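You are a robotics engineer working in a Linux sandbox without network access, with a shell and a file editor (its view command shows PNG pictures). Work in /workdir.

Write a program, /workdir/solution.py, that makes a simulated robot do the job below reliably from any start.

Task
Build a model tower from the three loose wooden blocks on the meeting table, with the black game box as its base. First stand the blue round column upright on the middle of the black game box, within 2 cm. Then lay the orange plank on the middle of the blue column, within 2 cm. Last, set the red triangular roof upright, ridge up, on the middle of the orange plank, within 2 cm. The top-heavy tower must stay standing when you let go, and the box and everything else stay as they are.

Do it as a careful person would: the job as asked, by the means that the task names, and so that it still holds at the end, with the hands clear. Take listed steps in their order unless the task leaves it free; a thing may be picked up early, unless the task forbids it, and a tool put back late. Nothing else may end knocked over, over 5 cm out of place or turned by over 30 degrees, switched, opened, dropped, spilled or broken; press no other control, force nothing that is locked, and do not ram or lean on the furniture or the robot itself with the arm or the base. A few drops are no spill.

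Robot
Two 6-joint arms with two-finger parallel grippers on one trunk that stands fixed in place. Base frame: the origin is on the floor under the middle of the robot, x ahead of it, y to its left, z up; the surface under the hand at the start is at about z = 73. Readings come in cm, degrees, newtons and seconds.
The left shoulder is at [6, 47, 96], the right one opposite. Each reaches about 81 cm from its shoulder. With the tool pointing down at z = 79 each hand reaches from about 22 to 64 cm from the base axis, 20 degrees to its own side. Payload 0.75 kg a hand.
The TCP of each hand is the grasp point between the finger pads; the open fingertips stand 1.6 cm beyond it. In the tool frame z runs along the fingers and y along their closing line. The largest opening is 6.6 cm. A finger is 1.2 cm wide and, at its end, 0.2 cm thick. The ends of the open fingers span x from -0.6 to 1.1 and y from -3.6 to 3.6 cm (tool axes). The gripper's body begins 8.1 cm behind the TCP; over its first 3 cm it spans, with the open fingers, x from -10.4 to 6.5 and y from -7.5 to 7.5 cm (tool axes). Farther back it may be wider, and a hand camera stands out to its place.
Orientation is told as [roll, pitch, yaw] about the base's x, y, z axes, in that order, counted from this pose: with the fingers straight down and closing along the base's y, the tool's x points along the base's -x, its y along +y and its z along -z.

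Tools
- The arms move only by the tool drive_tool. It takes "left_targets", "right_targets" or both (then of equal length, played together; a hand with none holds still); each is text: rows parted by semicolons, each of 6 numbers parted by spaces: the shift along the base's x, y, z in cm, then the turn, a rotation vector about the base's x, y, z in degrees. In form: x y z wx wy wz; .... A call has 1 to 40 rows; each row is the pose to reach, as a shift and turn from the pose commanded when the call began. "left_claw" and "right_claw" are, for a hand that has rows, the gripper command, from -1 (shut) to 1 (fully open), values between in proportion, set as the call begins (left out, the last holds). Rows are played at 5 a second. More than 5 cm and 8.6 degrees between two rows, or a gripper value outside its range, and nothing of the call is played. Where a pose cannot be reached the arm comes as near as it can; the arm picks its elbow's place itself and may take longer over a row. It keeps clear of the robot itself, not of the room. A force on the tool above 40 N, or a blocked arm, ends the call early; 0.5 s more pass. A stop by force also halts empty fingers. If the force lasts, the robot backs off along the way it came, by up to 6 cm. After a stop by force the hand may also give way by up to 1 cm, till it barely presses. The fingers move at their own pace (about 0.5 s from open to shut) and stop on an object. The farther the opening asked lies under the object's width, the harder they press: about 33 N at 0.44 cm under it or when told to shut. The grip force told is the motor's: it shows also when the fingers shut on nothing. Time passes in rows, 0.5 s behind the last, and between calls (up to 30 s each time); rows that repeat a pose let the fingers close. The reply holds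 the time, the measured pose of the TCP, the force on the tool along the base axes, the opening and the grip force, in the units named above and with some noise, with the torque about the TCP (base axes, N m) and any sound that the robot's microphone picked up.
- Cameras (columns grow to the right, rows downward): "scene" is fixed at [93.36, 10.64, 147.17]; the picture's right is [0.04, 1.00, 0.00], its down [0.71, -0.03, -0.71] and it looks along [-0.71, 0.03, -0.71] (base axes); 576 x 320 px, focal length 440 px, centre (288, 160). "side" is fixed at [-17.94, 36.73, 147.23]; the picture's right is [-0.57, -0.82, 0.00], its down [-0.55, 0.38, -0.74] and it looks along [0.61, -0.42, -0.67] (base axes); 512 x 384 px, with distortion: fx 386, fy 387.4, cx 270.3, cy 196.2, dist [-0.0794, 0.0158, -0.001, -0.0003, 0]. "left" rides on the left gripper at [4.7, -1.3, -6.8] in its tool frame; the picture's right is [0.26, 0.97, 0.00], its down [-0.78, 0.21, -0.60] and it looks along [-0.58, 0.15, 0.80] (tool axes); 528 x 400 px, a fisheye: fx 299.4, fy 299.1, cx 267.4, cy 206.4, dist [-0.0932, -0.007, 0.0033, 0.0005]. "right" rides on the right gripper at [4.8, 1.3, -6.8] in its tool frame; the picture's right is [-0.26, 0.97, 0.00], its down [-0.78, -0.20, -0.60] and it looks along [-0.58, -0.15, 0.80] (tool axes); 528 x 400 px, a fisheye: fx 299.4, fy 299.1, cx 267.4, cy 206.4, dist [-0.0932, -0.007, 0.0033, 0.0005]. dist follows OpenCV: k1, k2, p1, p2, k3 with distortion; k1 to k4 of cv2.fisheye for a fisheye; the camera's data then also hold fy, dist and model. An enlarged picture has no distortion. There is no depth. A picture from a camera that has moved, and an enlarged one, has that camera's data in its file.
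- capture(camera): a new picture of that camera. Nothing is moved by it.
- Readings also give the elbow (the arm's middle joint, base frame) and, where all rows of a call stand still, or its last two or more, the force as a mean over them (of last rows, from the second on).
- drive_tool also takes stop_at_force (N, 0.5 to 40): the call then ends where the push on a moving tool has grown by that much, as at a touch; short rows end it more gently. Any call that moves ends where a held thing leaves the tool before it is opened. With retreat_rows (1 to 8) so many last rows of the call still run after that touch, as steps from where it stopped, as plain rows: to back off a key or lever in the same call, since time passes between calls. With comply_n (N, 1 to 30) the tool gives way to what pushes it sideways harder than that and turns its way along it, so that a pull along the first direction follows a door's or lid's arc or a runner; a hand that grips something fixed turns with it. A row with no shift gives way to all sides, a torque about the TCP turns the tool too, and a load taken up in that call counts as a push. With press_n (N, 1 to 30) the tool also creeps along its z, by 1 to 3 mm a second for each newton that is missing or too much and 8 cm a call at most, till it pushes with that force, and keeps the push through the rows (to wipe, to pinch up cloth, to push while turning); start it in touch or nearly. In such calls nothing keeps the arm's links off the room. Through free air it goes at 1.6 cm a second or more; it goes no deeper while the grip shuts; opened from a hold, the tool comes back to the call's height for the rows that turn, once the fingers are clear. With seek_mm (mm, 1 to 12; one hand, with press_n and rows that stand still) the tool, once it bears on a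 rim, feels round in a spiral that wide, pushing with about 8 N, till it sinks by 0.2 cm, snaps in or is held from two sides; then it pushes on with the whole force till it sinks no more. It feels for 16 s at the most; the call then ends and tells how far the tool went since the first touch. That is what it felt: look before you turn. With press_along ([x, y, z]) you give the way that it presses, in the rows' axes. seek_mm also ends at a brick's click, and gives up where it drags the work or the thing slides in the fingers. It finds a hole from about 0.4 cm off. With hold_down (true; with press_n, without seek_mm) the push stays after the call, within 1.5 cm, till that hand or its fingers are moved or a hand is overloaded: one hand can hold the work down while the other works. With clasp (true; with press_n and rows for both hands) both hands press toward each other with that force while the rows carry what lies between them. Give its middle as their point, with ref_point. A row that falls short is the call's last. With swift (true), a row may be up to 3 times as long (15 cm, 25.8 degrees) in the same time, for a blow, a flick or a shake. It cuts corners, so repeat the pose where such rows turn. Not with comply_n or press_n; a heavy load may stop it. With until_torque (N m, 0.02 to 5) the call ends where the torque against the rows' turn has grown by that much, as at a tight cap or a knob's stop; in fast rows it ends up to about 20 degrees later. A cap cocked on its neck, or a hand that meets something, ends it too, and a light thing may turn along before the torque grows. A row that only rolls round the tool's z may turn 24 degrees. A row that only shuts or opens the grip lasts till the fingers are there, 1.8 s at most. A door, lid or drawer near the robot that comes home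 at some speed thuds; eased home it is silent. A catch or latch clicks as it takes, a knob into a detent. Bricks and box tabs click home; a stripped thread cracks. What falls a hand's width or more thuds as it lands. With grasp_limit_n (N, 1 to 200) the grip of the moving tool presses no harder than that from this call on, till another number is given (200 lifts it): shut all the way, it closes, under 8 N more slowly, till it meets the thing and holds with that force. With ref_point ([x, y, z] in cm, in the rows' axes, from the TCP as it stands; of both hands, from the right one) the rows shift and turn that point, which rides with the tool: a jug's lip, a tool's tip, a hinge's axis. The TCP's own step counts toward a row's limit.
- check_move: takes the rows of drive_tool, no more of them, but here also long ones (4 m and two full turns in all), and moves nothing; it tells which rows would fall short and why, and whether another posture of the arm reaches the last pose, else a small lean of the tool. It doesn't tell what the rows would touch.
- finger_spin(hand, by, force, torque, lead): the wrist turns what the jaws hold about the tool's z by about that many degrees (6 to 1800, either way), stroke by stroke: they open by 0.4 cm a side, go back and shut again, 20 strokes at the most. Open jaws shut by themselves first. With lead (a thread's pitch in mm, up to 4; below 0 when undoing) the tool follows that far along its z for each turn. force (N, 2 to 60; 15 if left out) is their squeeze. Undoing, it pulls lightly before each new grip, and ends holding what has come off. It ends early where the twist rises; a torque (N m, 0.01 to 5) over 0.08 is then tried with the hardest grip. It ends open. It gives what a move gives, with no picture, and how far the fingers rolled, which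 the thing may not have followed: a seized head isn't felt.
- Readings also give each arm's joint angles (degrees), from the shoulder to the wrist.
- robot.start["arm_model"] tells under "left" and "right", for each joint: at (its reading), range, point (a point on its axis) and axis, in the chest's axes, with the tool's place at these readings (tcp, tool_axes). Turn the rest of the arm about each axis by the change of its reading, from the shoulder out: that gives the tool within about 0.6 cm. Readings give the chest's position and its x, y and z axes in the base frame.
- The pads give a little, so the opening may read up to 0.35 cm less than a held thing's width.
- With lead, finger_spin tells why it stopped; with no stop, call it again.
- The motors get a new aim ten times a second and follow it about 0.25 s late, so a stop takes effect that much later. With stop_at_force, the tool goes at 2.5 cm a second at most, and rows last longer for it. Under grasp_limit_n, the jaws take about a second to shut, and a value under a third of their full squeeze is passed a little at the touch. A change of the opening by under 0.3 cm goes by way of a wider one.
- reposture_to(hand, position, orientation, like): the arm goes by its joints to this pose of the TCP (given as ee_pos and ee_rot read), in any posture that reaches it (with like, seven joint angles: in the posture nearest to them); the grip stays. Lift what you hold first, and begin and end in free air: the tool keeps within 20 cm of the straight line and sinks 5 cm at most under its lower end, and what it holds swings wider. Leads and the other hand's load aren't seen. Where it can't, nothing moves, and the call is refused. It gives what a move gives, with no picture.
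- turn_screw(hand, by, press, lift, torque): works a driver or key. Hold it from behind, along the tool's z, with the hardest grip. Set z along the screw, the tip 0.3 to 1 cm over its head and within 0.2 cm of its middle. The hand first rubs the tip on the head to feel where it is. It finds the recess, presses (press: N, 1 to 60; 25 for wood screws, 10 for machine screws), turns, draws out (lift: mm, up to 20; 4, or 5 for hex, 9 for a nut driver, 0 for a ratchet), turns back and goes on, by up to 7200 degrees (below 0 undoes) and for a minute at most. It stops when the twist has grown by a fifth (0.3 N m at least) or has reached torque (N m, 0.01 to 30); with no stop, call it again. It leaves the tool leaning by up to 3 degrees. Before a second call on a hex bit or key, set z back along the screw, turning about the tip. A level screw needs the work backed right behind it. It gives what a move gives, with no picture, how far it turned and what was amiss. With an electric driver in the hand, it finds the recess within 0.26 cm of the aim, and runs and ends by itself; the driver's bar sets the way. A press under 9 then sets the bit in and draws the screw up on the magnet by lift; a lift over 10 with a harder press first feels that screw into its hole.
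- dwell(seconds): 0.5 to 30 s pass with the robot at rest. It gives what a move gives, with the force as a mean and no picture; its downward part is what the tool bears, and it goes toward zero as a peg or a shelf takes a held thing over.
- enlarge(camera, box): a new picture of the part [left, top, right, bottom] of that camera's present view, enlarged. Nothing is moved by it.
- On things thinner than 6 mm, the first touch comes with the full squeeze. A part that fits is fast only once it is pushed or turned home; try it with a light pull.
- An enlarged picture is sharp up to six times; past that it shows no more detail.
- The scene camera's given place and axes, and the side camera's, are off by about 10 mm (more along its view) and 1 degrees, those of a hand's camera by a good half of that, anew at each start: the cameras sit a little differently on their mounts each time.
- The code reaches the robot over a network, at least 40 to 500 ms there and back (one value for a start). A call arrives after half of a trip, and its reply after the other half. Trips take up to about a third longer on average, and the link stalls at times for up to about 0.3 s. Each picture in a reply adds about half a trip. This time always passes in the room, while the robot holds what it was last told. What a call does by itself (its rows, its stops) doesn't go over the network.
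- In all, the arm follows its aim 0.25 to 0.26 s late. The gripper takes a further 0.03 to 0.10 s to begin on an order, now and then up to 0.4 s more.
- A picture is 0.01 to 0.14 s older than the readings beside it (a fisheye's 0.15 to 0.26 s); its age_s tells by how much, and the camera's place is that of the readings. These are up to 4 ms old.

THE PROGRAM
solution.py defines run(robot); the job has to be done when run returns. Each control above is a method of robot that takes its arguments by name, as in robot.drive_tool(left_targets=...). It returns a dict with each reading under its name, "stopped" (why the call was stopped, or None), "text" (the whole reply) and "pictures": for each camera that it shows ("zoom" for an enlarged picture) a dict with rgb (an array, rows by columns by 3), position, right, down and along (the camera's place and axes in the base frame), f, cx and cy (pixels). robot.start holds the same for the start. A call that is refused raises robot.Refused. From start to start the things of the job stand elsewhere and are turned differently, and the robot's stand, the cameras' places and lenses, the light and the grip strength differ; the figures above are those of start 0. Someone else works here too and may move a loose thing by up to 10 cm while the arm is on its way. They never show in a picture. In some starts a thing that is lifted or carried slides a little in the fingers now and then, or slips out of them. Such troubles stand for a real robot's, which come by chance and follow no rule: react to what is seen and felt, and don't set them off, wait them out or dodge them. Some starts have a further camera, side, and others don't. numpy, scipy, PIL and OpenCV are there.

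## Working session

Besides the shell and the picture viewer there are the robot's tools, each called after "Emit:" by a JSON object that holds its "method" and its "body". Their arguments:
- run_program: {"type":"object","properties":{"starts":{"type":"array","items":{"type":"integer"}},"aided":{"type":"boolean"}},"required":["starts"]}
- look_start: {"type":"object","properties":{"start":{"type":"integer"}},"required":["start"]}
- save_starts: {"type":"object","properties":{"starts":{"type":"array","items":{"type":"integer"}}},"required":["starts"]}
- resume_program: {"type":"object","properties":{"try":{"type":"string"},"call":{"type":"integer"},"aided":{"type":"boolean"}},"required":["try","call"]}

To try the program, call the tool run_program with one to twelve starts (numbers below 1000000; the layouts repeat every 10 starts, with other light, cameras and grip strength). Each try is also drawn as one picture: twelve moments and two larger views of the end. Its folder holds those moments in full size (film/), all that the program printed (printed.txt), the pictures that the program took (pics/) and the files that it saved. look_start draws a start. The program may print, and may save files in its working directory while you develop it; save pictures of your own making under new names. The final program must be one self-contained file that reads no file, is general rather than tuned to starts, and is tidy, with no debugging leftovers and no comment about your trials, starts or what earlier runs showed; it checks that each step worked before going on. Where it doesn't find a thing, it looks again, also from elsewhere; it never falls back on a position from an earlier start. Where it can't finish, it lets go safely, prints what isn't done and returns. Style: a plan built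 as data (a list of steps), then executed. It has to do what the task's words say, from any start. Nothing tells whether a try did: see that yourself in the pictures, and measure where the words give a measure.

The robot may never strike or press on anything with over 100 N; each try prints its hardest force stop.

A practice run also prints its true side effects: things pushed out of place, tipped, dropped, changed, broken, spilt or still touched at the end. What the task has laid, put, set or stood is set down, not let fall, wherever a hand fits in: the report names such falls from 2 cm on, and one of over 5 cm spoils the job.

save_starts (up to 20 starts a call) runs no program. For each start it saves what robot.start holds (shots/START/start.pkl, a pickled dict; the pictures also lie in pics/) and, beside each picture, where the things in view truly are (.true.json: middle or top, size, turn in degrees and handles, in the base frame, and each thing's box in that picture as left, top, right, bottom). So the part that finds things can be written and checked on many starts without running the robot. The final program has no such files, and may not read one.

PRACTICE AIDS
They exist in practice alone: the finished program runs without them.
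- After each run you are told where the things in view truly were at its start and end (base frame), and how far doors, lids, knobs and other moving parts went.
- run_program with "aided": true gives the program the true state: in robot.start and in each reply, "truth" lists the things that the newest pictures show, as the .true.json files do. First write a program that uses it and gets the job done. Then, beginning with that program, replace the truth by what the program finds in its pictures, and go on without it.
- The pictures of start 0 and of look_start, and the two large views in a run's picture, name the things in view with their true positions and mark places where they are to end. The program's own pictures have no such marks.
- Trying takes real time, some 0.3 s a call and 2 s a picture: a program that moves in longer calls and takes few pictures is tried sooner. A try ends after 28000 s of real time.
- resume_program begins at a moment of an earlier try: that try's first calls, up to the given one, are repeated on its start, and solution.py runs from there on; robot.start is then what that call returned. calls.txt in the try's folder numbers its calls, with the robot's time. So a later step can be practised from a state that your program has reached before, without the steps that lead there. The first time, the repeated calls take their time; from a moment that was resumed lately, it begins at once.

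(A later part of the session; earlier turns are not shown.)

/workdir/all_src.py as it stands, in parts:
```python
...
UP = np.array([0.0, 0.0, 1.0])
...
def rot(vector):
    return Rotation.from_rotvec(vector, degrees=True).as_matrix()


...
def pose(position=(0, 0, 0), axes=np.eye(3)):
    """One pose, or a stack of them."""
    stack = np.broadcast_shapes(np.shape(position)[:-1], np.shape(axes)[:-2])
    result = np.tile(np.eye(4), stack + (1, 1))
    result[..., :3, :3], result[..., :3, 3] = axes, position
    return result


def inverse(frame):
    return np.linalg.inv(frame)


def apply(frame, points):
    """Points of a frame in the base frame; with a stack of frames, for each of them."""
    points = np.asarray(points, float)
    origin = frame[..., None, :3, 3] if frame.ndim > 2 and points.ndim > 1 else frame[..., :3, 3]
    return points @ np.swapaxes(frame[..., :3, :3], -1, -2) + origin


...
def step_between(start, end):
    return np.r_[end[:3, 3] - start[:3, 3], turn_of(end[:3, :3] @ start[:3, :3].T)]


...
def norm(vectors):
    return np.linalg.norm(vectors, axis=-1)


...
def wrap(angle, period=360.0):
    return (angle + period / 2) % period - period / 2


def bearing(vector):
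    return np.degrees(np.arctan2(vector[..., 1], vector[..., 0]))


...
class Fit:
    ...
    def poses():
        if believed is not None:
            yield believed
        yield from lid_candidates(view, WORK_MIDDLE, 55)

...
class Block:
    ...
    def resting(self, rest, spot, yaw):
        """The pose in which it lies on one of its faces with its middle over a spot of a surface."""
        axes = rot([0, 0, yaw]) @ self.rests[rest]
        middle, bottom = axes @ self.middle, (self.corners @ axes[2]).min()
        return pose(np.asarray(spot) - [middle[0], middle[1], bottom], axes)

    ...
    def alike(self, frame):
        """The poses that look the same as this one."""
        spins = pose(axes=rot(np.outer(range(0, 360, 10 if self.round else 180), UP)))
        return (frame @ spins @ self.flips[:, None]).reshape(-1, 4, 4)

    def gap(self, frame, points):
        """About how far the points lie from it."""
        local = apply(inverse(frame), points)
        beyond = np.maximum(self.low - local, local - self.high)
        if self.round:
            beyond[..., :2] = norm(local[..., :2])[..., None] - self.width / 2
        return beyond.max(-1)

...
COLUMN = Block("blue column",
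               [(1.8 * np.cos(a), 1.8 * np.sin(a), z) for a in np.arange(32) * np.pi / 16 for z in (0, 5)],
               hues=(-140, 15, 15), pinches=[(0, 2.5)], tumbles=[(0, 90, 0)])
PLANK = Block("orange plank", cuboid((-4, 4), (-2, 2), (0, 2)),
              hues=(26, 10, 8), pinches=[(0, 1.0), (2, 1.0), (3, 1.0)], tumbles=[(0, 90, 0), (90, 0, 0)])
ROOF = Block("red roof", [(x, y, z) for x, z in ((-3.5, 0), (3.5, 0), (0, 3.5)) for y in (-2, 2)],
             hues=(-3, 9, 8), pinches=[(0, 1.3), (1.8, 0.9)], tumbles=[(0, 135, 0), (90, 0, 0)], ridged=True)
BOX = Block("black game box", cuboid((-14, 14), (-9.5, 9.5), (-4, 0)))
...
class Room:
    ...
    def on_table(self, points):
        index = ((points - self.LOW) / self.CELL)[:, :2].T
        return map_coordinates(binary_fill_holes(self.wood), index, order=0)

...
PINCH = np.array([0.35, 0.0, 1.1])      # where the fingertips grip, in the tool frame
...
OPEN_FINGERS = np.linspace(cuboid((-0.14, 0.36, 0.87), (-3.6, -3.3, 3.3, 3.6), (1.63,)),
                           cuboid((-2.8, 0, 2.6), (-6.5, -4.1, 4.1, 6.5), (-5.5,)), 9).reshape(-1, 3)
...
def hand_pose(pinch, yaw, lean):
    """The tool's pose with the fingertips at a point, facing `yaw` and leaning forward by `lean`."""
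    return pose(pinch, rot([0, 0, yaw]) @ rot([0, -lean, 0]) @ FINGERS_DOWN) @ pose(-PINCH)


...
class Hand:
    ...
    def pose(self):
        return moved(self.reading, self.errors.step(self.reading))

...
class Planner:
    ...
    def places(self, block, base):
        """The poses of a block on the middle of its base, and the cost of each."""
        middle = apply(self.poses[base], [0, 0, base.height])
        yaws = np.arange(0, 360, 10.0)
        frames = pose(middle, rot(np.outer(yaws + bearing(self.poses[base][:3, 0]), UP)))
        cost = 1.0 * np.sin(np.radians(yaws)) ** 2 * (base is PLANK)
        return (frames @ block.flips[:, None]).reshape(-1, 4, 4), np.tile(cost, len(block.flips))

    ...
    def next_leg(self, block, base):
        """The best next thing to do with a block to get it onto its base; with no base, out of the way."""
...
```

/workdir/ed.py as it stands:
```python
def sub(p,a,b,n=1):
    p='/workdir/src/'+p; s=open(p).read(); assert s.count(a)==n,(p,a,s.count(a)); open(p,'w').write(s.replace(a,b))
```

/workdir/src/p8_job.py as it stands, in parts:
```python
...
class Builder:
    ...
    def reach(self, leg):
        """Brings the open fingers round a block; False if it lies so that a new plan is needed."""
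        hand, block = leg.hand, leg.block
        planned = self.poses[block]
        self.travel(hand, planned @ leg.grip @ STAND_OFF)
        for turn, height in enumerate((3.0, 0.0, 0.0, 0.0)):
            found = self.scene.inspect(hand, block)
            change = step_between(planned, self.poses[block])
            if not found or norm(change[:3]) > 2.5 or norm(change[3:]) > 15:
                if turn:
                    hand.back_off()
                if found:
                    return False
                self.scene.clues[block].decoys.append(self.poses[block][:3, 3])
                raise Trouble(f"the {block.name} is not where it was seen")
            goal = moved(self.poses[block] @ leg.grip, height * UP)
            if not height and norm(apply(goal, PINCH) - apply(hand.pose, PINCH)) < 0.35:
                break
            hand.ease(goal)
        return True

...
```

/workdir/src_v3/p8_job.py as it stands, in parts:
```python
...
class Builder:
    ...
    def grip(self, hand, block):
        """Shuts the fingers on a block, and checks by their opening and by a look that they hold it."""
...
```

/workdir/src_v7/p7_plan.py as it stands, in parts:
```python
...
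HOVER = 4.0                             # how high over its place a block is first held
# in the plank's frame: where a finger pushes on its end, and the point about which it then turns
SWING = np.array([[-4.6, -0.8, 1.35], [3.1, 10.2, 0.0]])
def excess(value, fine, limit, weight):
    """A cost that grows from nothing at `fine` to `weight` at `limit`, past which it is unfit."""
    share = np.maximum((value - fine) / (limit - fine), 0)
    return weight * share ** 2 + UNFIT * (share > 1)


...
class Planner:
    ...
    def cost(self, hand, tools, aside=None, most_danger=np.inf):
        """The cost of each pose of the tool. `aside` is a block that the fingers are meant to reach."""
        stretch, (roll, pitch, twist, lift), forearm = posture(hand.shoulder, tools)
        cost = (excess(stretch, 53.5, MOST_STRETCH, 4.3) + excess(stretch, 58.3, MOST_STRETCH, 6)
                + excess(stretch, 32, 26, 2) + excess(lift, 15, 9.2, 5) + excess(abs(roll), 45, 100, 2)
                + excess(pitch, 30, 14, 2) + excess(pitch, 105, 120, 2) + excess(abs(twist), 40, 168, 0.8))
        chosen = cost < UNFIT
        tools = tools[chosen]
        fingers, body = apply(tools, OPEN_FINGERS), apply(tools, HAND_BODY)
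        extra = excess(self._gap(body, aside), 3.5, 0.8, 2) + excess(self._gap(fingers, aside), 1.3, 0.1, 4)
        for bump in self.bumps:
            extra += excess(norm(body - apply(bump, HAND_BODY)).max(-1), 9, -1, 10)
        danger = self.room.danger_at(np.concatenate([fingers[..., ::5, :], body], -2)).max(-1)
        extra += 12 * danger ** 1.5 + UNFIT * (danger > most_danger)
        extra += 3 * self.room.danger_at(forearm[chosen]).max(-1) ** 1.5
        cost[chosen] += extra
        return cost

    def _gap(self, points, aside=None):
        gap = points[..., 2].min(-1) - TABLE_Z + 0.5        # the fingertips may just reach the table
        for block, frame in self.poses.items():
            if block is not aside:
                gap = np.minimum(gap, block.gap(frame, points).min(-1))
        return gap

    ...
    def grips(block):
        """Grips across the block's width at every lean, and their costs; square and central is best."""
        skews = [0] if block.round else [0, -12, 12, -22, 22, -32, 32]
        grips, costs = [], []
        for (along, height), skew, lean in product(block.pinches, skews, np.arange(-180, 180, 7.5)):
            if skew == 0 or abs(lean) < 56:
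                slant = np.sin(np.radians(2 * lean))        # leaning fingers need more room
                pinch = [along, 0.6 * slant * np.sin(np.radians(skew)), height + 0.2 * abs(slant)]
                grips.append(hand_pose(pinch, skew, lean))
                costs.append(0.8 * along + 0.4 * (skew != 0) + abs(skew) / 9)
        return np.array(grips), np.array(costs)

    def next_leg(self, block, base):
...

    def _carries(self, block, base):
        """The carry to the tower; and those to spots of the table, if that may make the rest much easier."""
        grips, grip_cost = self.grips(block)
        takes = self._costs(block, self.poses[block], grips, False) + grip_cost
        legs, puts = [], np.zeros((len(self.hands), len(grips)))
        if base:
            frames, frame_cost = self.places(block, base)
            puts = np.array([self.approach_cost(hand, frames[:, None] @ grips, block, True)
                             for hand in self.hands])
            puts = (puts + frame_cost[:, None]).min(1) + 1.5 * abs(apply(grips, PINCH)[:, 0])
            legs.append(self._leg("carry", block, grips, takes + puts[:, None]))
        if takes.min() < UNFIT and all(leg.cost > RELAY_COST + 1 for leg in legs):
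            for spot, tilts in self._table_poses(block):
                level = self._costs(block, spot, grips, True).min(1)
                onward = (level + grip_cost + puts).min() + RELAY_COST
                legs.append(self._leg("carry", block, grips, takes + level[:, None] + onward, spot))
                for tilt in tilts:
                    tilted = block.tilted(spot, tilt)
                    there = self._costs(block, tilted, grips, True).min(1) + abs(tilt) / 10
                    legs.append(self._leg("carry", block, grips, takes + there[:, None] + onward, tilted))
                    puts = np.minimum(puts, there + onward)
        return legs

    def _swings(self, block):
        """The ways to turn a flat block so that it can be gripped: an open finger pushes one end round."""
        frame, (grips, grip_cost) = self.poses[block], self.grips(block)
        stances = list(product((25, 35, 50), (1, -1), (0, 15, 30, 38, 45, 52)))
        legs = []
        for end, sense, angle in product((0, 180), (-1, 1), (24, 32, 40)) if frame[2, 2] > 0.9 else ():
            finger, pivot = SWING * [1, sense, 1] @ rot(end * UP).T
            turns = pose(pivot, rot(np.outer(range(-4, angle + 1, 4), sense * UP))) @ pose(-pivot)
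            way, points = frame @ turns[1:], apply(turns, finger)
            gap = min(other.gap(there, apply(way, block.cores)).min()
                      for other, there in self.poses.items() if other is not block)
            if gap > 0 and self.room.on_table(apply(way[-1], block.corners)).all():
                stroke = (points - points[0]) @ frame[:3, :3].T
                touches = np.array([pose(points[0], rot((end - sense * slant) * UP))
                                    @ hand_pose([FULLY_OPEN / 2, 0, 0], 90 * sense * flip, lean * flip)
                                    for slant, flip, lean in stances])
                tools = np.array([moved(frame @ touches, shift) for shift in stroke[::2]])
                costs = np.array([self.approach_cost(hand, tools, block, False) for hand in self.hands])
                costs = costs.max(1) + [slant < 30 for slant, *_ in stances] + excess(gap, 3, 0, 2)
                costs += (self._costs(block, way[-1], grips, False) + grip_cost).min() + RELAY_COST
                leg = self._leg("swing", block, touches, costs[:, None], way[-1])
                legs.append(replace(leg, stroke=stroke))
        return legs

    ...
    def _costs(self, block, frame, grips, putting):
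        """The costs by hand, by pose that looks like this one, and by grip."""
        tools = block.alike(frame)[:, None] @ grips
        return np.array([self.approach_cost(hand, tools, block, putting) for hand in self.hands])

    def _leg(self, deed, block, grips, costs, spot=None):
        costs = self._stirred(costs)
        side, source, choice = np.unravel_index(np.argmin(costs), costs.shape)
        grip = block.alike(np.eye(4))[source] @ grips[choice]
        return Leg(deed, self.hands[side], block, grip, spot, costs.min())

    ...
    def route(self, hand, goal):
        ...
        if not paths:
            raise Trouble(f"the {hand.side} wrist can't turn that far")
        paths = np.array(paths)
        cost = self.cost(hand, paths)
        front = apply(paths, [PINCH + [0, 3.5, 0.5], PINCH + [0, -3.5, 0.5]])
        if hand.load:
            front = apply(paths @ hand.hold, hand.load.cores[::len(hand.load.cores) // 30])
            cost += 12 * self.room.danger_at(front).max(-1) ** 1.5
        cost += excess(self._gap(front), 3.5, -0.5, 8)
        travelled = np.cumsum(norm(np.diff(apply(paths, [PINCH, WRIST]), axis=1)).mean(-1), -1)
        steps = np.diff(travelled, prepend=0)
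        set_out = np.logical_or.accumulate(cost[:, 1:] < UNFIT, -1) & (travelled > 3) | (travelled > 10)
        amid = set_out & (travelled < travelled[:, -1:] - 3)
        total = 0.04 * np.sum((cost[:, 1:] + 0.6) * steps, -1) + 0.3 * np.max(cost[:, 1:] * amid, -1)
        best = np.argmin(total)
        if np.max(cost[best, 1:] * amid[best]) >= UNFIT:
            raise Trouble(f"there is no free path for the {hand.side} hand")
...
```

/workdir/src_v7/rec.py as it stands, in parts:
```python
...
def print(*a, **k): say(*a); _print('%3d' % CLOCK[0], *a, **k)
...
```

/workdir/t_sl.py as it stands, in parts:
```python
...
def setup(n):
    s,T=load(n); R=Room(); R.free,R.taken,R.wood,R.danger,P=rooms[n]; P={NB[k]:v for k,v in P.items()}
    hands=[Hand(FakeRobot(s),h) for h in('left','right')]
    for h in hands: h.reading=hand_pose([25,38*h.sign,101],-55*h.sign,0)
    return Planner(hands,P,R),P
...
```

```bash
cd /workdir && cat t_mc5.py; echo ------; cat src/exp_grips.py; echo ------; cat src/exp_swing2.py; echo ------; sed -n 110,200p src/p4_blocks.py; nproc
```

```text
from t_mc2 import *
for n in map(int,sys.argv[1:]):
    out=[]; N=0
    for pl,P,f in cases(n):
        N+=1; grips,gc=pl.grips(PLANK); c=(pl._costs(PLANK,f,grips,False)+gc).min()
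        if c>=11:
            L=sorted(pl._swings(PLANK),key=lambda l:l.cost); m=f'   {where(pl,P,f)} take {c:.0f} '
            if L:
                l=L[0]; on=(pl._costs(PLANK,l.spot,grips,False)+gc).min()
                m+=f'swing {l.cost:.1f} onward {on:.1f} to {where(pl,P,l.spot)} | {desc(l.hand,f@l.grip).split("]",1)[1]}'
            out.append((min(c,L[0].cost if L else 999)>=100,m))
    print(n,f'unfit {sum(o[0] for o in out)}/{N}',*[o[1] for o in sorted(out)],sep='\n',flush=True)
------

# ================================================================ practice: the first grip of each block is forced
def force(robot):
    t = [t for t in robot.start['truth'] if t['name'] == 'toy plank'][0]['centre'][:2]
    case = min(CASES, key=lambda c: norm(np.subtract(c[0], t))); say('CASE', case)
    want = {PLANK: case[1], ROOF: case[2]}; grips0 = Planner.grips; carry0 = Builder.carry
    def grips(block):
        g, c = grips0(block)
        if block in want:
            along, skew = want[block]
            keep = (abs(abs(apply(g, PINCH)[:, 0]) - along) < .1) & (abs(abs(wrap(bearing(g[:, :3, 1]) - 90, 180)) - skew) < 1)
            g, c = g[keep], c[keep] * 0
        return g, c
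    def carry(b, leg): want.pop(leg.block, None); carry0(b, leg)
    Planner.grips = staticmethod(grips); Builder.carry = carry
    _plain(robot)
_plain = _run; _run = force
------

# ================================================================ practice: the program's own swings, forced
def truth(robot):
    t = [t for t in robot.capture(camera='scene')['truth'] if t['name'] == 'toy plank'][0]
    return pose([*t['centre'][:2], t['centre'][2] - 1], rot([0, 0, t['yaw']]))
def force(robot):
    b = Builder(robot, PLAN)
    for k in range(COUNT):
        try:
            if b.look_due: b.look_round()
            f = b.poses[PLANK]; legs = b.planner._swings(PLANK)
            for l in legs: l.cost += .3 * norm(l.spot[:2, 3] - HOME) - .1 * len(l.stroke)
            leg = min(legs, key=lambda l: l.cost); h = leg.hand
            print('TRIAL', h.side, 'cost', round(leg.cost, 1), 'planned', step_between(f, leg.spot), _desc(h, f @ leg.grip))
            if leg.cost > 100: break
            if not b.reach(leg): print('no reach'); continue
            t0 = truth(robot); b.swing(leg); t = truth(robot); s = step_between(t0, t)
            print('   went', s[:3], round(wrap(s[5], 180)))
        except Trouble as t: print('trouble', t); b.look_due = True
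_run = force
------
        points, tangents, rim = self.outline(frame, view.camera[:3, 3])
        middle = apply(frame, self.middle)
        scale = view.scale(middle)
        scan = Scan(view, points, tangents, reach, self, int(np.clip(0.22 * scale, 3, 8)))
        inner, outer = scan.behind(scan.colours), scan.ahead(scan.colours)
        core = self.paint(view.sample(view.pixels(0.6 * scan.points + 0.4 * middle)))[:, None]
        return scan.best(norm(scan.slope), self._likeness(inner, outer, rim[scan.kept, None], scale, core))

    def _likeness(self, inner, outer, rim, scale, core=0.0):
        """How much the colours on both sides fit an edge.

        From near, glare may hide the paint; so may shade or mirroring, where it shows farther in (`core`).
        """
        step = norm(inner - outer) / (0.5 * norm(inner + outer) + 40)
        paints = self.paint(np.array([inner, outer]))
        hidden = np.clip((np.min([inner, outer], -1) - 130) / 50, core, 1)
        faces = np.maximum(paints, 0.4 * nearness(scale) * hidden)
        likeness = np.where(rim, faces[0] * (1 - 0.5 * paints[1]), 0.5 * faces.min(0))
        return likeness * np.clip(step / 0.15 - 0.2, 0, 1)

    def looks(self, view, frame):
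        """At this pose: how much of it would show, is painted, is in glare, and how it stands out."""
        points, _, rim = self.outline(frame, view.camera[:3, 3])
        middle = apply(frame, self.middle)

        def colours_at(scale):
            spots = middle + scale * (points[rim] - middle)
            pixels = view.pixels(spots)
            return view.sample(pixels), view.shows(pixels, spots) & view.sees(spots, self)

        inner, shown = (np.concatenate(part) for part in zip(*map(colours_at, (0.2, 0.45, 0.7))))
        outer, around = colours_at(1.35)
        if shown.sum() < 10 or around.sum() < 10:
            return 0.0, 0.0, 0.0, 0.0
        paint = self.paint(inner[shown])
        glow = np.percentile(paint * inner[shown].max(-1), 70)
        rival = np.percentile((self.paint(outer) * outer.max(-1))[around], 60)
        return shown.mean(), paint.mean(), np.mean(inner[shown].min(-1) > 190), glow / (rival + 60)

    def search(self, view, frames, radius, count):
        """The best few of the poses, each slid across the view by up to `radius` to fit its edges."""
        grid = np.arange(-radius, radius + 0.01, 0.35)
        slides = np.stack(np.meshgrid(grid, grid), -1).reshape(-1, 2)
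        slides = slides[norm(slides) <= radius + 0.01]
        results = []
        for frame in frames:
            points, tangents, rim = (part[::3] for part in self.outline(frame, view.camera[:3, 3]))
            middle = apply(frame, self.middle)
            pixels, scale = view.pixels(points), view.scale(middle)
            way = unit(view.pixels(points + 0.05 * tangents) - pixels)
            outward = np.column_stack([way[:, 1], -way[:, 0]]) * max(1.5, 0.3 * scale)
            pixels = pixels + scale * slides[:, None]
            inner, outer = view.sample(pixels - outward), view.sample(pixels + outward)
            likeness = self._likeness(inner, outer, rim, scale)
            shown = view.shows(pixels, points) & view.shows(pixels + outward, points)
            scores = np.sum(likeness * shown, -1) / (shown.sum(-1) + 0.2 * len(points))
            best = np.argmax(scores)
            place = view.on_level(view.pixels(middle) + scale * slides[best], middle[2])
            results.append((scores[best], moved(frame, place - middle)))
        return [frame for _, frame in sorted(results, key=lambda result: -result[0])[:count]]


def nearness(scale):
    """From 0 to 1: whether a block is so large in a picture that its outline alone tells it."""
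    return np.clip((scale - 9) / 6, 0, 1)


def cuboid(*spans):
    return np.stack(np.meshgrid(*spans, indexing="ij"), -1).reshape(-1, 3)


COLUMN = Block("blue column",
               [(1.8 * np.cos(a), 1.8 * np.sin(a), z) for a in np.arange(32) * np.pi / 16 for z in (0, 5)],
               hues=(-140, 15, 15), pinches=[(0, 2.5)], tumbles=[(0, 90, 0)])
PLANK = Block("orange plank", cuboid((-4, 4), (-2, 2), (0, 2)),
              hues=(26, 10, 8), pinches=[(0, 1.0), (2, 1.0), (3, 1.0)], tumbles=[(0, 90, 0), (90, 0, 0)])
ROOF = Block("red roof", [(x, y, z) for x, z in ((-3.5, 0), (3.5, 0), (0, 3.5)) for y in (-2, 2)],
             hues=(-3, 9, 8), pinches=[(0, 1.3), (1.8, 0.9)], tumbles=[(0, 135, 0), (90, 0, 0)], ridged=True)
BOX = Block("black game box", cuboid((-14, 14), (-9.5, 9.5), (-4, 0)))
PLATE = Block("robot's base plate", cuboid((-19, 19), (-61, 61), (78.3, 83.3)))
LOOSE = (COLUMN, PLANK, ROOF)


@dataclass
class Sighting:
    """A block as fitted in one view."""
    view: View                  # at its corrected place
    pose: np.ndarray
    shown: float                # the share of the block that this view can show
    credit: float               # from 0 to 1: how surely it is the block

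2
```

```bash
cd /workdir && cat t_mc2.py; echo -----; cat t_mc.py | head -60; echo ----; cat src/mess.py; cat src/p5_room.py
```

```text
from t_sl import *
from scipy.ndimage import binary_fill_holes, binary_closing
def cases(n,N=60):
    rng=np.random.default_rng(n); pl,P=setup(n); pl.room.wood=binary_fill_holes(pl.room.wood|binary_closing(pl.room.wood,iterations=3))
    P[COLUMN]=pl.places(COLUMN,BOX)[0][0]; f0=P[PLANK]
    for k in range(N):
        r,a=rng.uniform(5,10),rng.uniform(0,6.283); f=moved(f0,[r*np.cos(a),r*np.sin(a),0,0,0,rng.uniform(-12,12)])
        if any(o.gap(g,apply(f,PLANK.cores)).min()<0.7 for o,g in P.items() if o is not PLANK): continue
        if not pl.room.on_table(f[None,:3,3])[0]: continue
        P[PLANK]=f; yield pl,P,f
def where(pl,P,f):
    h=min(pl.hands,key=lambda h:norm(f[:3,3]-h.shoulder)); d=(f[:3,3]-h.shoulder)[:2]
    return f'({f[0,3]:.0f},{f[1,3]:.0f}) d{norm(d):.1f} a{wrap(bearing(f[:3,0])-bearing(d),180):.0f} g{BOX.gap(P[BOX],apply(f,PLANK.cores)).min():.1f}'
if __name__=='__main__':
  for n in map(int,sys.argv[1:]):
    bad=[]; cs=[]
    for pl,P,f in cases(n):
        grips,gc=pl.grips(PLANK); c=(pl._costs(PLANK,f,grips,False)+gc).min(); cs.append(c)
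        if c>=12: bad.append(f'   {where(pl,P,f)} take {c:.0f}')
    print(n,f'{len(bad)}/{len(cs)}',*sorted(bad),sep='\n' if bad else ' ',flush=True)
-----
from t_plan import *
steps=((COLUMN,BOX),(PLANK,COLUMN),(ROOF,PLANK))
def cases(n,i,N=40):
    b,base=steps[i]; rng=np.random.default_rng(n*3+i)
    pl,P=setup(n)
    for b2,base2 in steps[:i]: P[b2]=pl.places(b2,base2)[0][0]
    f0=P[b]
    for k in range(N):
        r,a=rng.uniform(5,10),rng.uniform(0,6.283); f=moved(f0,[r*np.cos(a),r*np.sin(a),0,0,0,rng.uniform(-12,12)])
        pts=apply(f,b.cores)
        if any(o.gap(g,pts).min()<0.7 for o,g in P.items() if o is not b): continue
        c=np.round((f[:2,3]-Room.LOW[:2])/Room.CELL).astype(int)
        if not pl.room.wood[tuple(c)] and norm(f[:2,3]-f0[:2,3])>6: continue
        P[b]=f; yield pl,P,b,base,f
if __name__=='__main__':
  for n in map(int,sys.argv[1:]):
    for i in (1,2):
        bad=[]; cs=[]
        for pl,P,b,base,f in cases(n,i):
            grips,gc=pl.grips(b); c=(pl._costs(b,b.alike(f),grips,False)+gc).min(); cs.append(c)
            if c>=9:
                h=min(pl.hands,key=lambda h:norm(f[:3,3]-h.shoulder)); d=(f[:3,3]-h.shoulder)[:2]
                t=time.time(); leg=pl.next_leg(b,base); t1=time.time()-t; s=pl.slide(b)
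                bad.append(f'   ({f[0,3]:.0f},{f[1,3]:.0f}) d{norm(d):.0f} a{wrap(bearing(f[:3,0])-bearing(d),180):.0f} g{BOX.gap(P[BOX],apply(f,b.cores)).min():.0f} take {c:.0f} leg {leg and round(leg.cost,1)} t{t1:.0f}'+(f' slide {s.cost:.1f} {(s.spot-f)[:2,3]} along {abs(apply(s.grip,PINCH)[0]):.0f} {desc(s.hand,f@s.grip)}' if s else ''))
        print(n,steps[i][0].name[-6:],f'{sum(c>=100 for c in cs)}/{len(cs)}',*bad,sep='\n' if bad else ' ',flush=True)
----


# ================================================================ practice: tumble the blocks first
def lay(b, block, tilt=None, model=None):
    pl = b.planner; grips, gc = pl.grips(block)
    keep = np.array([abs(g[1, 1]) > .99 for g in grips]); grips, gc = grips[keep], gc[keep]
    takes = pl._costs(block, block.alike(b.poses[block]), grips, False) + gc
    spots = pl.room.spots({o: f for o, f in b.poses.items() if o is not block})
    spots = spots[np.argsort(norm(spots - b.poses[block][:3, 3]) + norm(spots - [40, 0, 73]))[:16:2]]
    legs = []
    for s in spots:
        for yaw in range(0, 360, 45):
            f = block.tilted(block.resting(0, s, yaw), tilt)
            legs.append(pl._leg(block, grips, takes + pl._costs(block, block.alike(f), grips, True).min(1)[:, None], f))
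    leg = pl._fittest(legs, block); say('LAY', block.name, leg.cost)
    if b.reach(leg):
        b.grip(leg.hand, block); b.put_on_table(leg.hand, block.alike(leg.spot)); return True

def mess(robot):
    b = Builder(robot, PLAN)
    for block in (ROOF, PLANK, COLUMN):
        for _ in range(3):
            try:
                if lay(b, block, 90): break
            except Trouble as t:
                say('mess trouble', t); b.finish(); b.look_round()
    b.look_round()
    say('=========== MESS DONE')
    b.scene.clues = {block: Clues() for block in LOOSE}
    b.work(); b.finish(); print(b.open_steps())
_run = mess
# ---------------------------------------------------------------- free space

class Room:
    """Where a hand may be. Space is free from where a camera saw table or floor through it, upward."""

    CELL = 1.5
    LOW, HIGH = np.array([9.0, -63.0, TABLE_Z]), np.array([90.0, 63.0, 116.0])

    def __init__(self):
        marks = [np.arange(low, high, self.CELL) for low, high in zip(self.LOW, self.HIGH)]
        self.cells = np.stack(np.meshgrid(*marks, indexing="ij"), -1)
        self.ground = self.cells[:, :, 0]
        rise = np.maximum(0, self.cells[..., 2] - PLATE.high[2])
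        self.free = self.cells[..., 0] < PLATE.high[0] + 5 + 0.7 * rise     # the arms' own room
        self.taken = np.zeros(self.ground.shape[:2], bool)      # some other thing was seen there
        self.wood = np.zeros_like(self.taken)                   # the table's top was seen there
        self.danger = np.zeros(self.free.shape)

    def add(self, view):
        """Takes in a view; the known things that screen it count as free, as they are avoided anyway."""
        wood, bare, coloured = self._classify(view)
        bare = distance_transform_edt(bare) > max(0, 3 * view.play(np.r_[WORK_MIDDLE, TABLE_Z]) - 30)
        pixels = view.pixels(self.cells)
        shown = view.shows(pixels)
        column, row = np.moveaxis(np.clip(pixels + 0.5, 0, view.size - 1).astype(int), -1, 0)
        self.free |= shown & bare[row, column] & (self.cells[..., 2] < view.camera[2, 3] - 3)
        on_ground = shown[..., 0] & view.sees(self.ground)
        self.wood |= on_ground & (wood & bare)[row, column][..., 0]
        self.taken |= on_ground & coloured[row, column][..., 0]
        for block, frame in view.screens.items():
            self.free[..., 0] |= block.gap(frame, self.ground) < 1.5
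        filled = ~np.logical_or.accumulate(self.free, axis=2)
        self.danger = gaussian_filter(filled * np.where(self.taken, 1.0, 0.3)[..., None], 1.0)

    def danger_at(self, points):
        index = np.moveaxis((points - self.LOW) / self.CELL, -1, 0)
        return map_coordinates(self.danger, index, order=1, mode="nearest")

    def on_table(self, points):
        index = ((points - self.LOW) / self.CELL)[:, :2].T
        return map_coordinates(binary_fill_holes(self.wood), index, order=0)

    def spots(self, poses):
        """Places on the table with room for a block and a hand."""
        inland = distance_transform_edt(np.pad(self.wood, 1))[1:-1, 1:-1] * self.CELL
        spots = self.ground[::2, ::2][inland[::2, ::2] > 5.5]
        for block, frame in poses.items():
            spots = spots[block.gap(frame, spots) > 6.0]
        return spots

    @staticmethod
    def _classify(view):
        """The pixels in the colour of the table's wood, those that show table or floor, and all but greys."""
        red, green, blue = np.moveaxis(cv2.GaussianBlur(view.rgb, (0, 0), 1.5), -1, 0)
        redness = (red - green) / (red + 20)
        wood = (redness > 0.27) & (redness < 0.47) & (green > blue)
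        level = np.percentile(red[wood], 60) if wood.any() else 255
        bare = (redness / 0.37 + 0.8 * blue / level > 1.05) & (redness < 0.47) & ~view.fingers
        bare = cv2.morphologyEx(np.uint8(bare), cv2.MORPH_CLOSE, np.ones((3, 3)))
        count, parts = cv2.connectedComponents(cv2.morphologyEx(bare, cv2.MORPH_OPEN, np.ones((5, 5))))
        on_table = np.bincount(parts[wood], minlength=count) > 0.015 * wood.size
        return wood, on_table[parts] & (parts > 0), abs(red - blue) > 0.2 * (red + 20)
```

```bash
cd /workdir && cat t_sl.py; echo ----; cat t_plan.py | head -40; cat lib_dev.py | head -30
```

```text
from dev import *
import glob
rooms={}
for f in sorted(glob.glob('rooms[0-9]*.pkl')): rooms.update(pickle.load(open(f,'rb')))
def desc(h,t):
    st,an,_=posture(h.shoulder,t); yaw=bearing(t[:3,1])-90; lean=np.degrees(np.arcsin(t[:3,2]@rot([0,0,yaw])[:,0]))
    w=apply(t,WRIST)-h.shoulder; j2=78.7-np.degrees(np.arcsin(w[2]/norm(w))+np.arccos(min(1,norm(w)/60.6)))
    return f'{apply(t,PINCH)} yaw {wrap(yaw):.0f} lean {lean:.0f} d {st:.1f} j2 {j2:.0f} q {np.round(an)}'
def setup(n):
    s,T=load(n); R=Room(); R.free,R.taken,R.wood,R.danger,P=rooms[n]; P={NB[k]:v for k,v in P.items()}
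    hands=[Hand(FakeRobot(s),h) for h in('left','right')]
    for h in hands: h.reading=hand_pose([25,38*h.sign,101],-55*h.sign,0)
    return Planner(hands,P,R),P
if __name__=='__main__':
    pl,P=setup(106); P[COLUMN]=pl.places(COLUMN,BOX)[0][0]; P[PLANK]=PLANK.resting(0,[67.9,9.4,73],55)
    print(P[BOX][:3,3]); h=pl.hands[0]
    for l in sorted(pl._carries(PLANK,COLUMN),key=lambda l:l.cost)[:2]: print('carry',l.cost,desc(l.hand,P[PLANK]@l.grip))
    for l in sorted(pl._slides(PLANK),key=lambda l:l.cost)[:8]: print('slide %.1f'%l.cost,(l.spot-P[PLANK])[:2,3],desc(l.hand,P[PLANK]@l.grip))
    for yaw in (0,-10,-20,-30,-40):
        for lean in (40,47,53):
            t=hand_pose([67.9,9.4,77.5],yaw,lean)[None]
            fingers=apply(t,FINGER_BODY); body=apply(t,HAND_BODY)
            print(desc(h,t[0]),'cost',pl.cost(h,t,PLANK),pl.cost(h,t@STAND_OFF,PLANK),'gap',pl._gap(body,PLANK),'danger',pl.room.danger_at(body).max().round(2),pl.room.danger_at(posture(h.shoulder,t)[2]).max().round(2))
----
from dev import *
rooms={**pickle.load(open('rooms0.pkl','rb')),**pickle.load(open('rooms20.pkl','rb'))}
def desc(h,t):
    st,an,_=posture(h.shoulder,t); yaw=bearing(t[:3,1])-90; lean=np.degrees(np.arcsin(t[:3,2]@rot([0,0,yaw])[:,0]))
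    return f'yaw {wrap(yaw):.0f} lean {lean:.0f} d {st:.1f} q {np.round(an)}'
def setup(n):
    s,T=load(n); R=Room(); R.free,R.taken,R.wood,R.danger,P=rooms[n]; P={NB[k]:v for k,v in P.items()}
    hands=[Hand(FakeRobot(s),h) for h in('left','right')]
    for h in hands: h.reading=hand_pose([25,38*h.sign,101],-55*h.sign,0)
    return Planner(hands,P,R),P
def build(pl,P,b,base,quiet=False):
    out=[]
    for i in range(4):
        t=time.time()
        try:
            if b.on_side(P[b]):
                leg=pl.nudge(b); out.append(f'nudge {leg.cost:.1f}'); P[b]=b.resting(0,[*P[b][:2,3],73],bearing(P[b][:3,0])); continue
            leg=pl.next_leg(b,base)
            h=leg.hand; tool=P[b]@leg.grip; t1=time.time()-t
            skew=wrap(bearing(leg.grip[:3,1])-90,180) if not b.round else 0
            r=pl.route(h,tool@STAND_OFF); h.reading=tool; h.load=b; h.hold=inverse(leg.grip); del P[b]
            f=pl.best_place(h,*pl.places(b,base)) if leg.spot is None else pl.best_place(h,b.alike(leg.spot))
            put=f@leg.grip
            r2=pl.route(h,moved(put,HOVER*UP))
        except Trouble as e:
            out.append('TROUBLE '+str(e)[:20]); P[b]=pl.places(b,base)[0][0]
            for h in pl.hands: h.load=None
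            if not quiet: print(out)
            break
        out.append(f'{h.side[0]} {leg.cost:.1f}'+('' if leg.spot is None else f' relay tilt {tilt_of(leg.spot[:3,2]):.0f}')+f' t{t1:.0f}')
        if not quiet: print(f'  {b.name[-6:]} {h.side[0]} cost {leg.cost:.1f} skew {skew:.0f} along {abs(apply(leg.grip,PINCH)[0]):.0f} take: {desc(h,tool)} | put: {desc(h,put)}',
              '' if leg.spot is None else f'RELAY {leg.spot[:2,3]}', f'rel {wrap(bearing(f[:3,0])-bearing(P[base][:3,0]),180):.0f}' if b is ROOF else '',
              f'| z {apply(r2,PINCH)[:,2].max():.0f} t {t1:.1f} {time.time()-t:.1f}',flush=True)
        P[b]=b.settled(f,apply(f,b.corners)[:,2].min()); h.load=None; h.reading=put@STAND_OFF
        if leg.spot is None: break
    return out
if __name__=='__main__':
  for n in map(int,sys.argv[1:]):
    pl,P=setup(n); print('start',n)
    for b,base in((COLUMN,BOX),(PLANK,COLUMN),(ROOF,PLANK)): build(pl,P,b,base)
import pickle, json, glob, numpy as np
def load(n):
    s=pickle.load(open(f'shots/{n}/start.pkl','rb'))
    T={}
    for f in glob.glob(f'shots/{n}/pics/*.true.json'):
        for t in json.load(open(f))['things']:
            T[t['name']]=t
    return s,T
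```

```bash
cd /workdir && cat dev.py | head -20; cat > t_near.py <<'E'
from t_sl import *
from scipy.ndimage import binary_fill_holes, binary_closing
def near(n,block,N):
    rng=np.random.default_rng(n); pl,P=setup(n); pl.room.wood=binary_fill_holes(pl.room.wood|binary_closing(pl.room.wood,iterations=3))
    P[COLUMN]=pl.places(COLUMN,BOX)[0][0]; f0=P[block]
    if block is ROOF: P[PLANK]=pl.places(PLANK,COLUMN)[0][0]
    k=0
    for _ in range(4000):
        s=rng.uniform(0.2,1); xy=(1-s)*f0[:2,3]+s*P[BOX][:2,3]+rng.normal(0,4,2)
        f=block.resting(0,[*xy,73],rng.uniform(0,180))
        g=BOX.gap(P[BOX],apply(f,block.cores)).min()-0.1
        if not 0<g<2.5 or any(o.gap(t,apply(f,block.cores)).min()<0.7 for o,t in P.items() if o not in (block,BOX)): continue
        if not pl.room.on_table(f[None,:3,3])[0]: continue
        P[block]=f; yield pl,P,f,g
        k+=1
        if k==N: return
def side_angle(P,f):
    p=apply(inverse(P[BOX]),f[:3,3]); along=0 if abs(p[1])-9.5>abs(p[0])-14 else 90
    return wrap(bearing(f[:3,0])-bearing(P[BOX][:3,0])-along,180)
block={'p':PLANK,'r':ROOF}[sys.argv[1]]; base=COLUMN if block is PLANK else PLANK
for n in map(int,sys.argv[3:]):
    for pl,P,f,g in near(n,block,int(sys.argv[2])):
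        out=f'{n} g{g:.1f} a{side_angle(P,f):3.0f} '
        for k in range(4):
            t=time.time()
            try: leg=pl.next_leg(block,base)
            except Trouble: out+='UNFIT'; break
            f=P[block]; tool=f@leg.grip; skew=wrap(bearing(leg.grip[:3,1])-90,180)
            c=BOX.gap(P[BOX],apply(tool,OPEN_FINGERS)).min()
            if leg.deed=='swing':
                out+=f'swing {leg.cost:.0f} c{c:.1f} > '; P[block]=leg.spot; continue
            pin=apply(leg.grip,PINCH); sq=f@pose(pin*[1,1,0],rot(skew*UP))@pose(-pin*[1,0,0])
            out+=f'carry {leg.cost:.0f} c{c:.2f} skew {skew:.0f} al {abs(pin[0]):.0f} y {pin[1]:.1f} sq {BOX.gap(P[BOX],apply(sq,block.cores)).min()-.1:.1f}'+('' if leg.spot is None else ' relay')+f' t{time.time()-t:.0f}'; break
        print(out,flush=True)
E
cat src/p[0-9]*.py > all_src.py; export OMP_NUM_THREADS=1 OPENBLAS_NUM_THREADS=1; (timeout 560 python t_near.py p 4 0 1 2 3 4 > /tmp/n_old_a.txt 2>&1 &) ; timeout 560 python t_near.py p 4 5 6 7 8 9 > /tmp/n_old_b.txt 2>&1; sleep 5; cat /tmp/n_old_a.txt /tmp/n_old_b.txt
```

```text
import glob, pickle, json, sys, time
src=''.join(open(f).read() for f in sorted(glob.glob('/workdir/src/p[0-9]*.py')))
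exec(compile(src,'/workdir/all_src.py','exec')); open('/workdir/all_src.py','w').write(src)
np.set_printoptions(precision=2,suppress=True,linewidth=200)
def load(n):
    s=pickle.load(open(f'/workdir/shots/{n}/start.pkl','rb')); T={}
    for f in glob.glob(f'/workdir/shots/{n}/pics/*.true.json'):
        for t in json.load(open(f))['things']:
            if t['name']=='game box' and t['size'][0]!=28: continue
            T[t['name']]=t
    return s,T
def true_lid(T):
    t=T['game box']; return pose([*t['centre'][:2],77],rot([0,0,t['yaw']]))
def grid(ims,nc,w,path='/workdir/view/a.png'):
    ims=[cv2.resize(np.clip(a,0,255).astype(np.uint8),(w,int(a.shape[0]*w/a.shape[1])),interpolation=cv2.INTER_AREA) for a in ims]
    h=max(a.shape[0] for a in ims)
    ims=[np.pad(a,((0,h-a.shape[0]),(0,0),(0,0))) for a in ims]
    while len(ims)%nc: ims.append(ims[0]*0)
    cv2.imwrite(path,np.vstack([np.hstack(ims[i:i+nc]) for i in range(0,len(ims),nc)])[...,::-1])
BL={'toy column':COLUMN,'toy plank':PLANK,'toy roof':ROOF}
0 g1.8 a-21 carry 2 c0.61 skew 0 al 0 y -0.0 sq 1.8 t2
0 g0.0 a 32 carry 6 c1.25 skew 32 al 0 y 0.2 sq -0.8 t16
0 g1.9 a-47 carry 0 c2.08 skew 0 al 0 y -0.0 sq 1.9 t2
0 g0.1 a  6 swing 9 c1.2 > carry 5 c0.61 skew -12 al 0 y 0.1 sq 0.7 t15
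1 g2.4 a -7 carry 7 c0.69 skew -22 al 0 y -0.2 sq 1.0 t25
1 g1.9 a-17 carry 5 c0.54 skew 0 al 0 y 0.0 sq 1.9 t25
1 g1.5 a-55 carry 4 c3.26 skew 0 al 0 y 0.0 sq 1.5 t1
1 g2.3 a 21 carry 3 c1.14 skew 0 al 0 y 0.0 sq 2.3 t1
2 g0.5 a  7 swing 13 c1.6 > carry 12 c0.32 skew 0 al 3 y 0.0 sq 0.8 relay t17
2 g1.9 a 26 carry 6 c0.96 skew 0 al 0 y 0.0 sq 1.9 relay t20
2 g0.6 a-39 carry 6 c1.25 skew 0 al 0 y 0.0 sq 0.6 t19
5 g1.9 a 60 carry 0 c1.28 skew 0 al 0 y 0.0 sq 1.9 t3
5 g1.2 a-60 carry 0 c1.04 skew 0 al 0 y 0.0 sq 1.2 t3
5 g0.7 a 39 carry 3 c0.93 skew 22 al 0 y 0.0 sq 0.3 t3
5 g0.8 a 42 carry 2 c0.84 skew 12 al 0 y 0.0 sq 0.6 t3
6 g1.3 a-67 carry 11 c1.29 skew -22 al 0 y -0.2 sq 1.8 t11
6 g0.0 a-27 carry 9 c0.44 skew 0 al 2 y 0.0 sq 0.0 t12
6 g1.3 a-11 carry 12 c0.11 skew -12 al 2 y 0.1 sq 0.2 t10
6 g1.3 a 16 UNFIT
7 g2.2 a -6 carry 8 c0.38 skew -32 al 0 y -0.2 sq 0.4 t23
7 g0.4 a-29 carry 6 c0.95 skew -32 al 0 y 0.2 sq -0.6 t22
7 g1.5 a  3 swing 9 c1.3 > carry 5 c0.63 skew 22 al 0 y -0.2 sq -0.6 t1
7 g2.1 a-36 carry 1 c1.59 skew 0 al 0 y -0.0 sq 2.1 t1
8 g0.0 a-32 carry 11 c0.30 skew -22 al 2 y -0.1 sq -1.0 t20
8 g1.9 a-39 carry 5 c0.48 skew 0 al 0 y 0.0 sq 1.9 t2
8 g0.1 a-23 carry 16 c0.14 skew -32 al 3 y -0.2 sq -1.9 t21
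8 g1.3 a  5 UNFIT
9 g1.7 a-43 carry 4 c1.41 skew 22 al 0 y -0.2 sq 2.7 t2
9 g0.2 a-54 carry 6 c0.60 skew 22 al 0 y -0.2 sq 0.9 t15
9 g0.4 a 28 carry 5 c0.84 skew 22 al 0 y -0.2 sq -0.5 t2
9 g1.0 a-45 carry 4 c1.01 skew 12 al 0 y -0.1 sq 1.5 t2
```

```bash
cd /workdir && rm -rf src_v8a && cp -r src src_v8a && cat > /tmp/e.py <<'E'
from ed import sub
sub('p7_plan.py', '''        extra = excess(self._gap(body, aside), 3.5, 0.8, 2) + excess(self._gap(fingers, aside), 1.3, 0.1, 4)
''', '''        gap = self.gap(fingers, aside)
        extra = excess(self.gap(body, aside), 3.5, 0.8, 2) + excess(gap, 1.3, 0.1, 4) + excess(gap, 0.6, 0, 25)
''')
sub('p7_plan.py', '''    def _gap(self, points, aside=None):
''', '''    def gap(self, points, aside=None):
        """How near a set of points comes to the table or to any known thing but `aside`."""
''')
sub('p7_plan.py', '''excess(self._gap(front), 3.5''', '''excess(self.gap(front), 3.5''')
sub('p7_plan.py', '''        skews = [0] if block.round else [0, -12, 12, -22, 22, -32, 32]
        grips, costs = [], []
        for (along, height), skew, lean in product(block.pinches, skews, np.arange(-180, 180, 7.5)):
            if skew == 0 or abs(lean) < 56:
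                slant = np.sin(np.radians(2 * lean))        # leaning fingers need more room
                pinch = [along, 0.6 * slant * np.sin(np.radians(skew)), height + 0.2 * abs(slant)]
                grips.append(hand_pose(pinch, skew, lean))
                costs.append(0.8 * along + 0.4 * (skew != 0) + abs(skew) / 9)
        return np.array(grips), np.array(costs)
''', '''        stances = STANCES[:1] if block.round else STANCES
        grips, costs = [], []
        for (along, height), (skew, shift), lean in product(block.pinches, stances, np.arange(-180, 180, 7.5)):
            if skew == shift == 0 or abs(lean) < 56:
                slant = np.sin(np.radians(2 * lean))        # leaning fingers need more room
                pinch = [along, shift + 0.6 * slant * np.sin(np.radians(skew)), height + 0.2 * abs(slant)]
                grips.append(hand_pose(pinch, skew, lean))
                costs.append(0.8 * along + 0.4 * (skew != 0) + abs(skew) / 9 + 2.5 * abs(shift))
        return np.array(grips), np.array(costs)
''')
sub('p7_plan.py', '''# in the plank's frame''', '''# how open fingers may stand round a block with flat sides: askew, or shifted toward one side
STANCES = [(skew, 0) for skew in (0, -12, 12, -22, 22, -32, 32)] + [(0, -0.7), (0, 0.7)]
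# in the plank's frame''')
sub('p7_plan.py', '''        takes = self._costs(block, self.poses[block], grips, False) + grip_cost
''', '''        takes = self._takes(block, self.poses[block], grips) + grip_cost
''')
sub('p7_plan.py', '''(self._costs(block, way[-1], grips, False) + grip_cost)''', '''(self._takes(block, way[-1], grips) + grip_cost)''')
sub('p7_plan.py', '''    def _leg(self, deed''', '''    def _takes(self, block, frame, grips):
        """The same for taking a block, which also needs room to turn as the fingers square it."""
        pivots, skews = apply(grips, PINCH) * [1, 0, 0], bearing(grips[:, :3, 1]) - 90
        squared = block.alike(frame)[:, None] @ pose(pivots, rot(np.outer(skews, UP))) @ pose(-pivots)
        gap = self.gap(apply(squared, block.corners), block)
        return self._costs(block, frame, grips, False) + excess(gap, 0, -3, 40)

    def _leg(self, deed''')
sub('p8_job.py', '''            change = step_between(planned, self.poses[block])
            if not found or norm(change[:3]) > 2.5 or norm(change[3:]) > 15:
''', '''            if not found or not self.planner.holds_good(leg, planned):
''')
sub('p7_plan.py', '''    def _carries(self, block, base):
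''', '''    def holds_good(self, leg, planned):
        """Whether a leg still suits its block, which it was planned for in that pose."""
        frames = np.array([planned, self.poses[leg.block]])
        change = step_between(*frames)
        before, now = self.gap(apply(frames @ leg.grip, OPEN_FINGERS), leg.block)
        return norm(change[:3]) < 2.5 and norm(change[3:]) < 15 and now > min(0.35, before - 0.15)

    def _carries(self, block, base):
''')
E
PYTHONPATH=. python /tmp/e.py; awk 'length>110' src/p[0-9]*.py; export OMP_NUM_THREADS=1 OPENBLAS_NUM_THREADS=1; (timeout 570 python t_near.py p 4 0 1 2 > /tmp/n_new_a.txt 2>&1 &) ; timeout 570 python t_near.py p 4 6 7 8 9 5 > /tmp/n_new_b.txt 2>&1; sleep 2; cat /tmp/n_new_a.txt /tmp/n_new_b.txt
```

```text
        extra = excess(self.gap(body, aside), 3.5, 0.8, 2) + excess(gap, 1.3, 0.1, 4) + excess(gap, 0.6, 0, 25)
        for (along, height), (skew, shift), lean in product(block.pinches, stances, np.arange(-180, 180, 7.5)):
0 g1.8 a-21 carry 2 c0.61 skew 0 al 0 y -0.0 sq 1.8 t3
0 g0.0 a 32 carry 8 c1.25 skew 32 al 0 y 0.2 sq -0.8 t26
0 g1.9 a-47 carry 0 c2.08 skew 0 al 0 y -0.0 sq 1.9 t3
0 g0.1 a  6 swing 9 c1.2 > carry 5 c0.61 skew -12 al 0 y 0.1 sq 0.7 t25
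1 g2.4 a -7 carry 7 c0.69 skew -22 al 0 y -0.2 sq 1.0 t27
1 g1.9 a-17 carry 5 c0.83 skew -12 al 0 y -0.1 sq 1.2 t22
1 g1.5 a-55 carry 4 c3.26 skew 0 al 0 y 0.0 sq 1.5 t1
1 g2.3 a 21 carry 3 c1.14 skew 0 al 0 y 0.0 sq 2.3 t1
2 g0.5 a  7 swing 13 c1.6 > carry 11 c0.80 skew 0 al 3 y -0.7 sq 1.4 relay t18
2 g1.9 a 26 carry 6 c0.96 skew 0 al 0 y 0.0 sq 1.9 relay t21
2 g0.6 a-39 carry 6 c1.25 skew 0 al 0 y 0.0 sq 0.6 t20
2 g2.3 a 45 carry 7 c0.56 skew 0 al 0 y 0.0 sq 2.3 relay t23
6 g1.3 a-67 carry 11 c1.29 skew -22 al 0 y -0.2 sq 1.8 t17
6 g0.0 a-27 carry 10 c0.63 skew 0 al 3 y 0.0 sq 0.0 t20
6 g1.3 a-11 carry 12 c0.44 skew 0 al 2 y -0.7 sq 2.0 t14
6 g1.3 a 16 UNFIT
7 g2.2 a -6 carry 9 c0.51 skew 0 al 2 y 0.7 sq 2.9 t27
7 g0.4 a-29 carry 7 c0.95 skew -32 al 0 y 0.2 sq -0.6 t20
7 g1.5 a  3 swing 9 c1.3 > carry 6 c0.63 skew 22 al 0 y -0.2 sq -0.6 t22
7 g2.1 a-36 carry 1 c1.59 skew 0 al 0 y -0.0 sq 2.1 t1
8 g0.0 a-32 carry 14 c0.48 skew 0 al 3 y -0.7 sq 0.6 t21
8 g1.9 a-39 carry 5 c0.84 skew -22 al 0 y -0.2 sq 1.6 t2
8 g0.1 a-23 swing 18 c0.4 > carry 5 c0.68 skew 12 al 0 y 0.1 sq 2.6 t2
8 g1.3 a  5 UNFIT
9 g1.7 a-43 carry 4 c1.41 skew 22 al 0 y -0.2 sq 2.7 t3
9 g0.2 a-54 carry 6 c0.60 skew 22 al 0 y -0.2 sq 0.9 t16
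9 g0.4 a 28 carry 6 c0.84 skew 22 al 0 y -0.2 sq -0.5 t18
9 g1.0 a-45 carry 4 c1.01 skew 12 al 0 y -0.1 sq 1.5 t3
5 g1.9 a 60 carry 0 c1.28 skew 0 al 0 y 0.0 sq 1.9 t3
5 g1.2 a-60 carry 0 c1.04 skew 0 al 0 y 0.0 sq 1.2 t3
5 g0.7 a 39 carry 3 c0.93 skew 22 al 0 y 0.0 sq 0.3 t3
5 g0.8 a 42 carry 2 c0.84 skew 12 al 0 y 0.0 sq 0.6 t3
```

```bash
cd /workdir && cat > /tmp/e.py <<'E'
from ed import sub
sub('p7_plan.py', '''        gap = self.gap(fingers, aside)
        extra = excess(self.gap(body, aside), 3.5, 0.8, 2) + excess(gap, 1.3, 0.1, 4) + excess(gap, 0.6, 0, 25)
''', '''        room, gap = self.gap(body, aside), self.gap(fingers, aside)
        extra = excess(room, 3.5, 0.8, 2) + excess(gap, 1.3, 0.1, 4) + excess(gap, 0.6, 0.1, 17)
''')
sub('p7_plan.py', '''        stances = STANCES[:1] if block.round else STANCES
        grips, costs = [], []
        for (along, height), (skew, shift), lean in product(block.pinches, stances, np.arange(-180, 180, 7.5)):
''', '''        stances, leans = STANCES[:1] if block.round else STANCES, np.arange(-180, 180, 7.5)
        grips, costs = [], []
        for (along, height), (skew, shift), lean in product(block.pinches, stances, leans):
''')
E
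PYTHONPATH=. python /tmp/e.py; awk 'length>110' src/p[0-9]*.py; cat > /tmp/t_u.py <<'E'
import sys; sys.argv=['x','p','4']; sys.path.insert(0,'/workdir')
from t_near import *
for n,gg in((6,16),(8,5)):
    _,P0=setup(n)
    for pl,P,f,g in near(n,PLANK,4):
        if abs(side_angle(P,f)-gg)<1:
            print(n,f[:3,3],bearing(f[:3,0]),'from',P0[PLANK][:3,3],'box',P[BOX][:3,3],bearing(P[BOX][:3,0]),'in box',apply(inverse(P[BOX]),f[:3,3]),[norm((f[:3,3]-h.shoulder)[:2]).round(1) for h in pl.hands])
            grips,gc=pl.grips(PLANK); print((pl._takes(PLANK,f,grips)+gc).min(), sorted(round(l.cost) for l in pl._swings(PLANK)))
E
python /tmp/t_u.py
```

```text
6 [61.78  6.03 73.  ] 140.6518784665417 from [63.92 18.06 73.  ] box [51.88 -3.92 77.  ] -55.68515991268065 in box [-2.64 13.79 -4.  ] [np.float64(69.2), np.float64(77.0)]
102.26185377171818 [494, 498, 508, 560, 598, 635, 745]
8 [ 60.58 -10.09  73.  ] 77.10384699167649 from [ 67.   -14.86  73.  ] box [ 45.19 -15.08  77.  ] 72.33245918867213 in box [  9.44 -13.15  -4.  ] [np.float64(79.0), np.float64(65.9)]
107.3576717390427 [370, 428, 454, 864, 871, 876, 1127, 1294, 1451]
```

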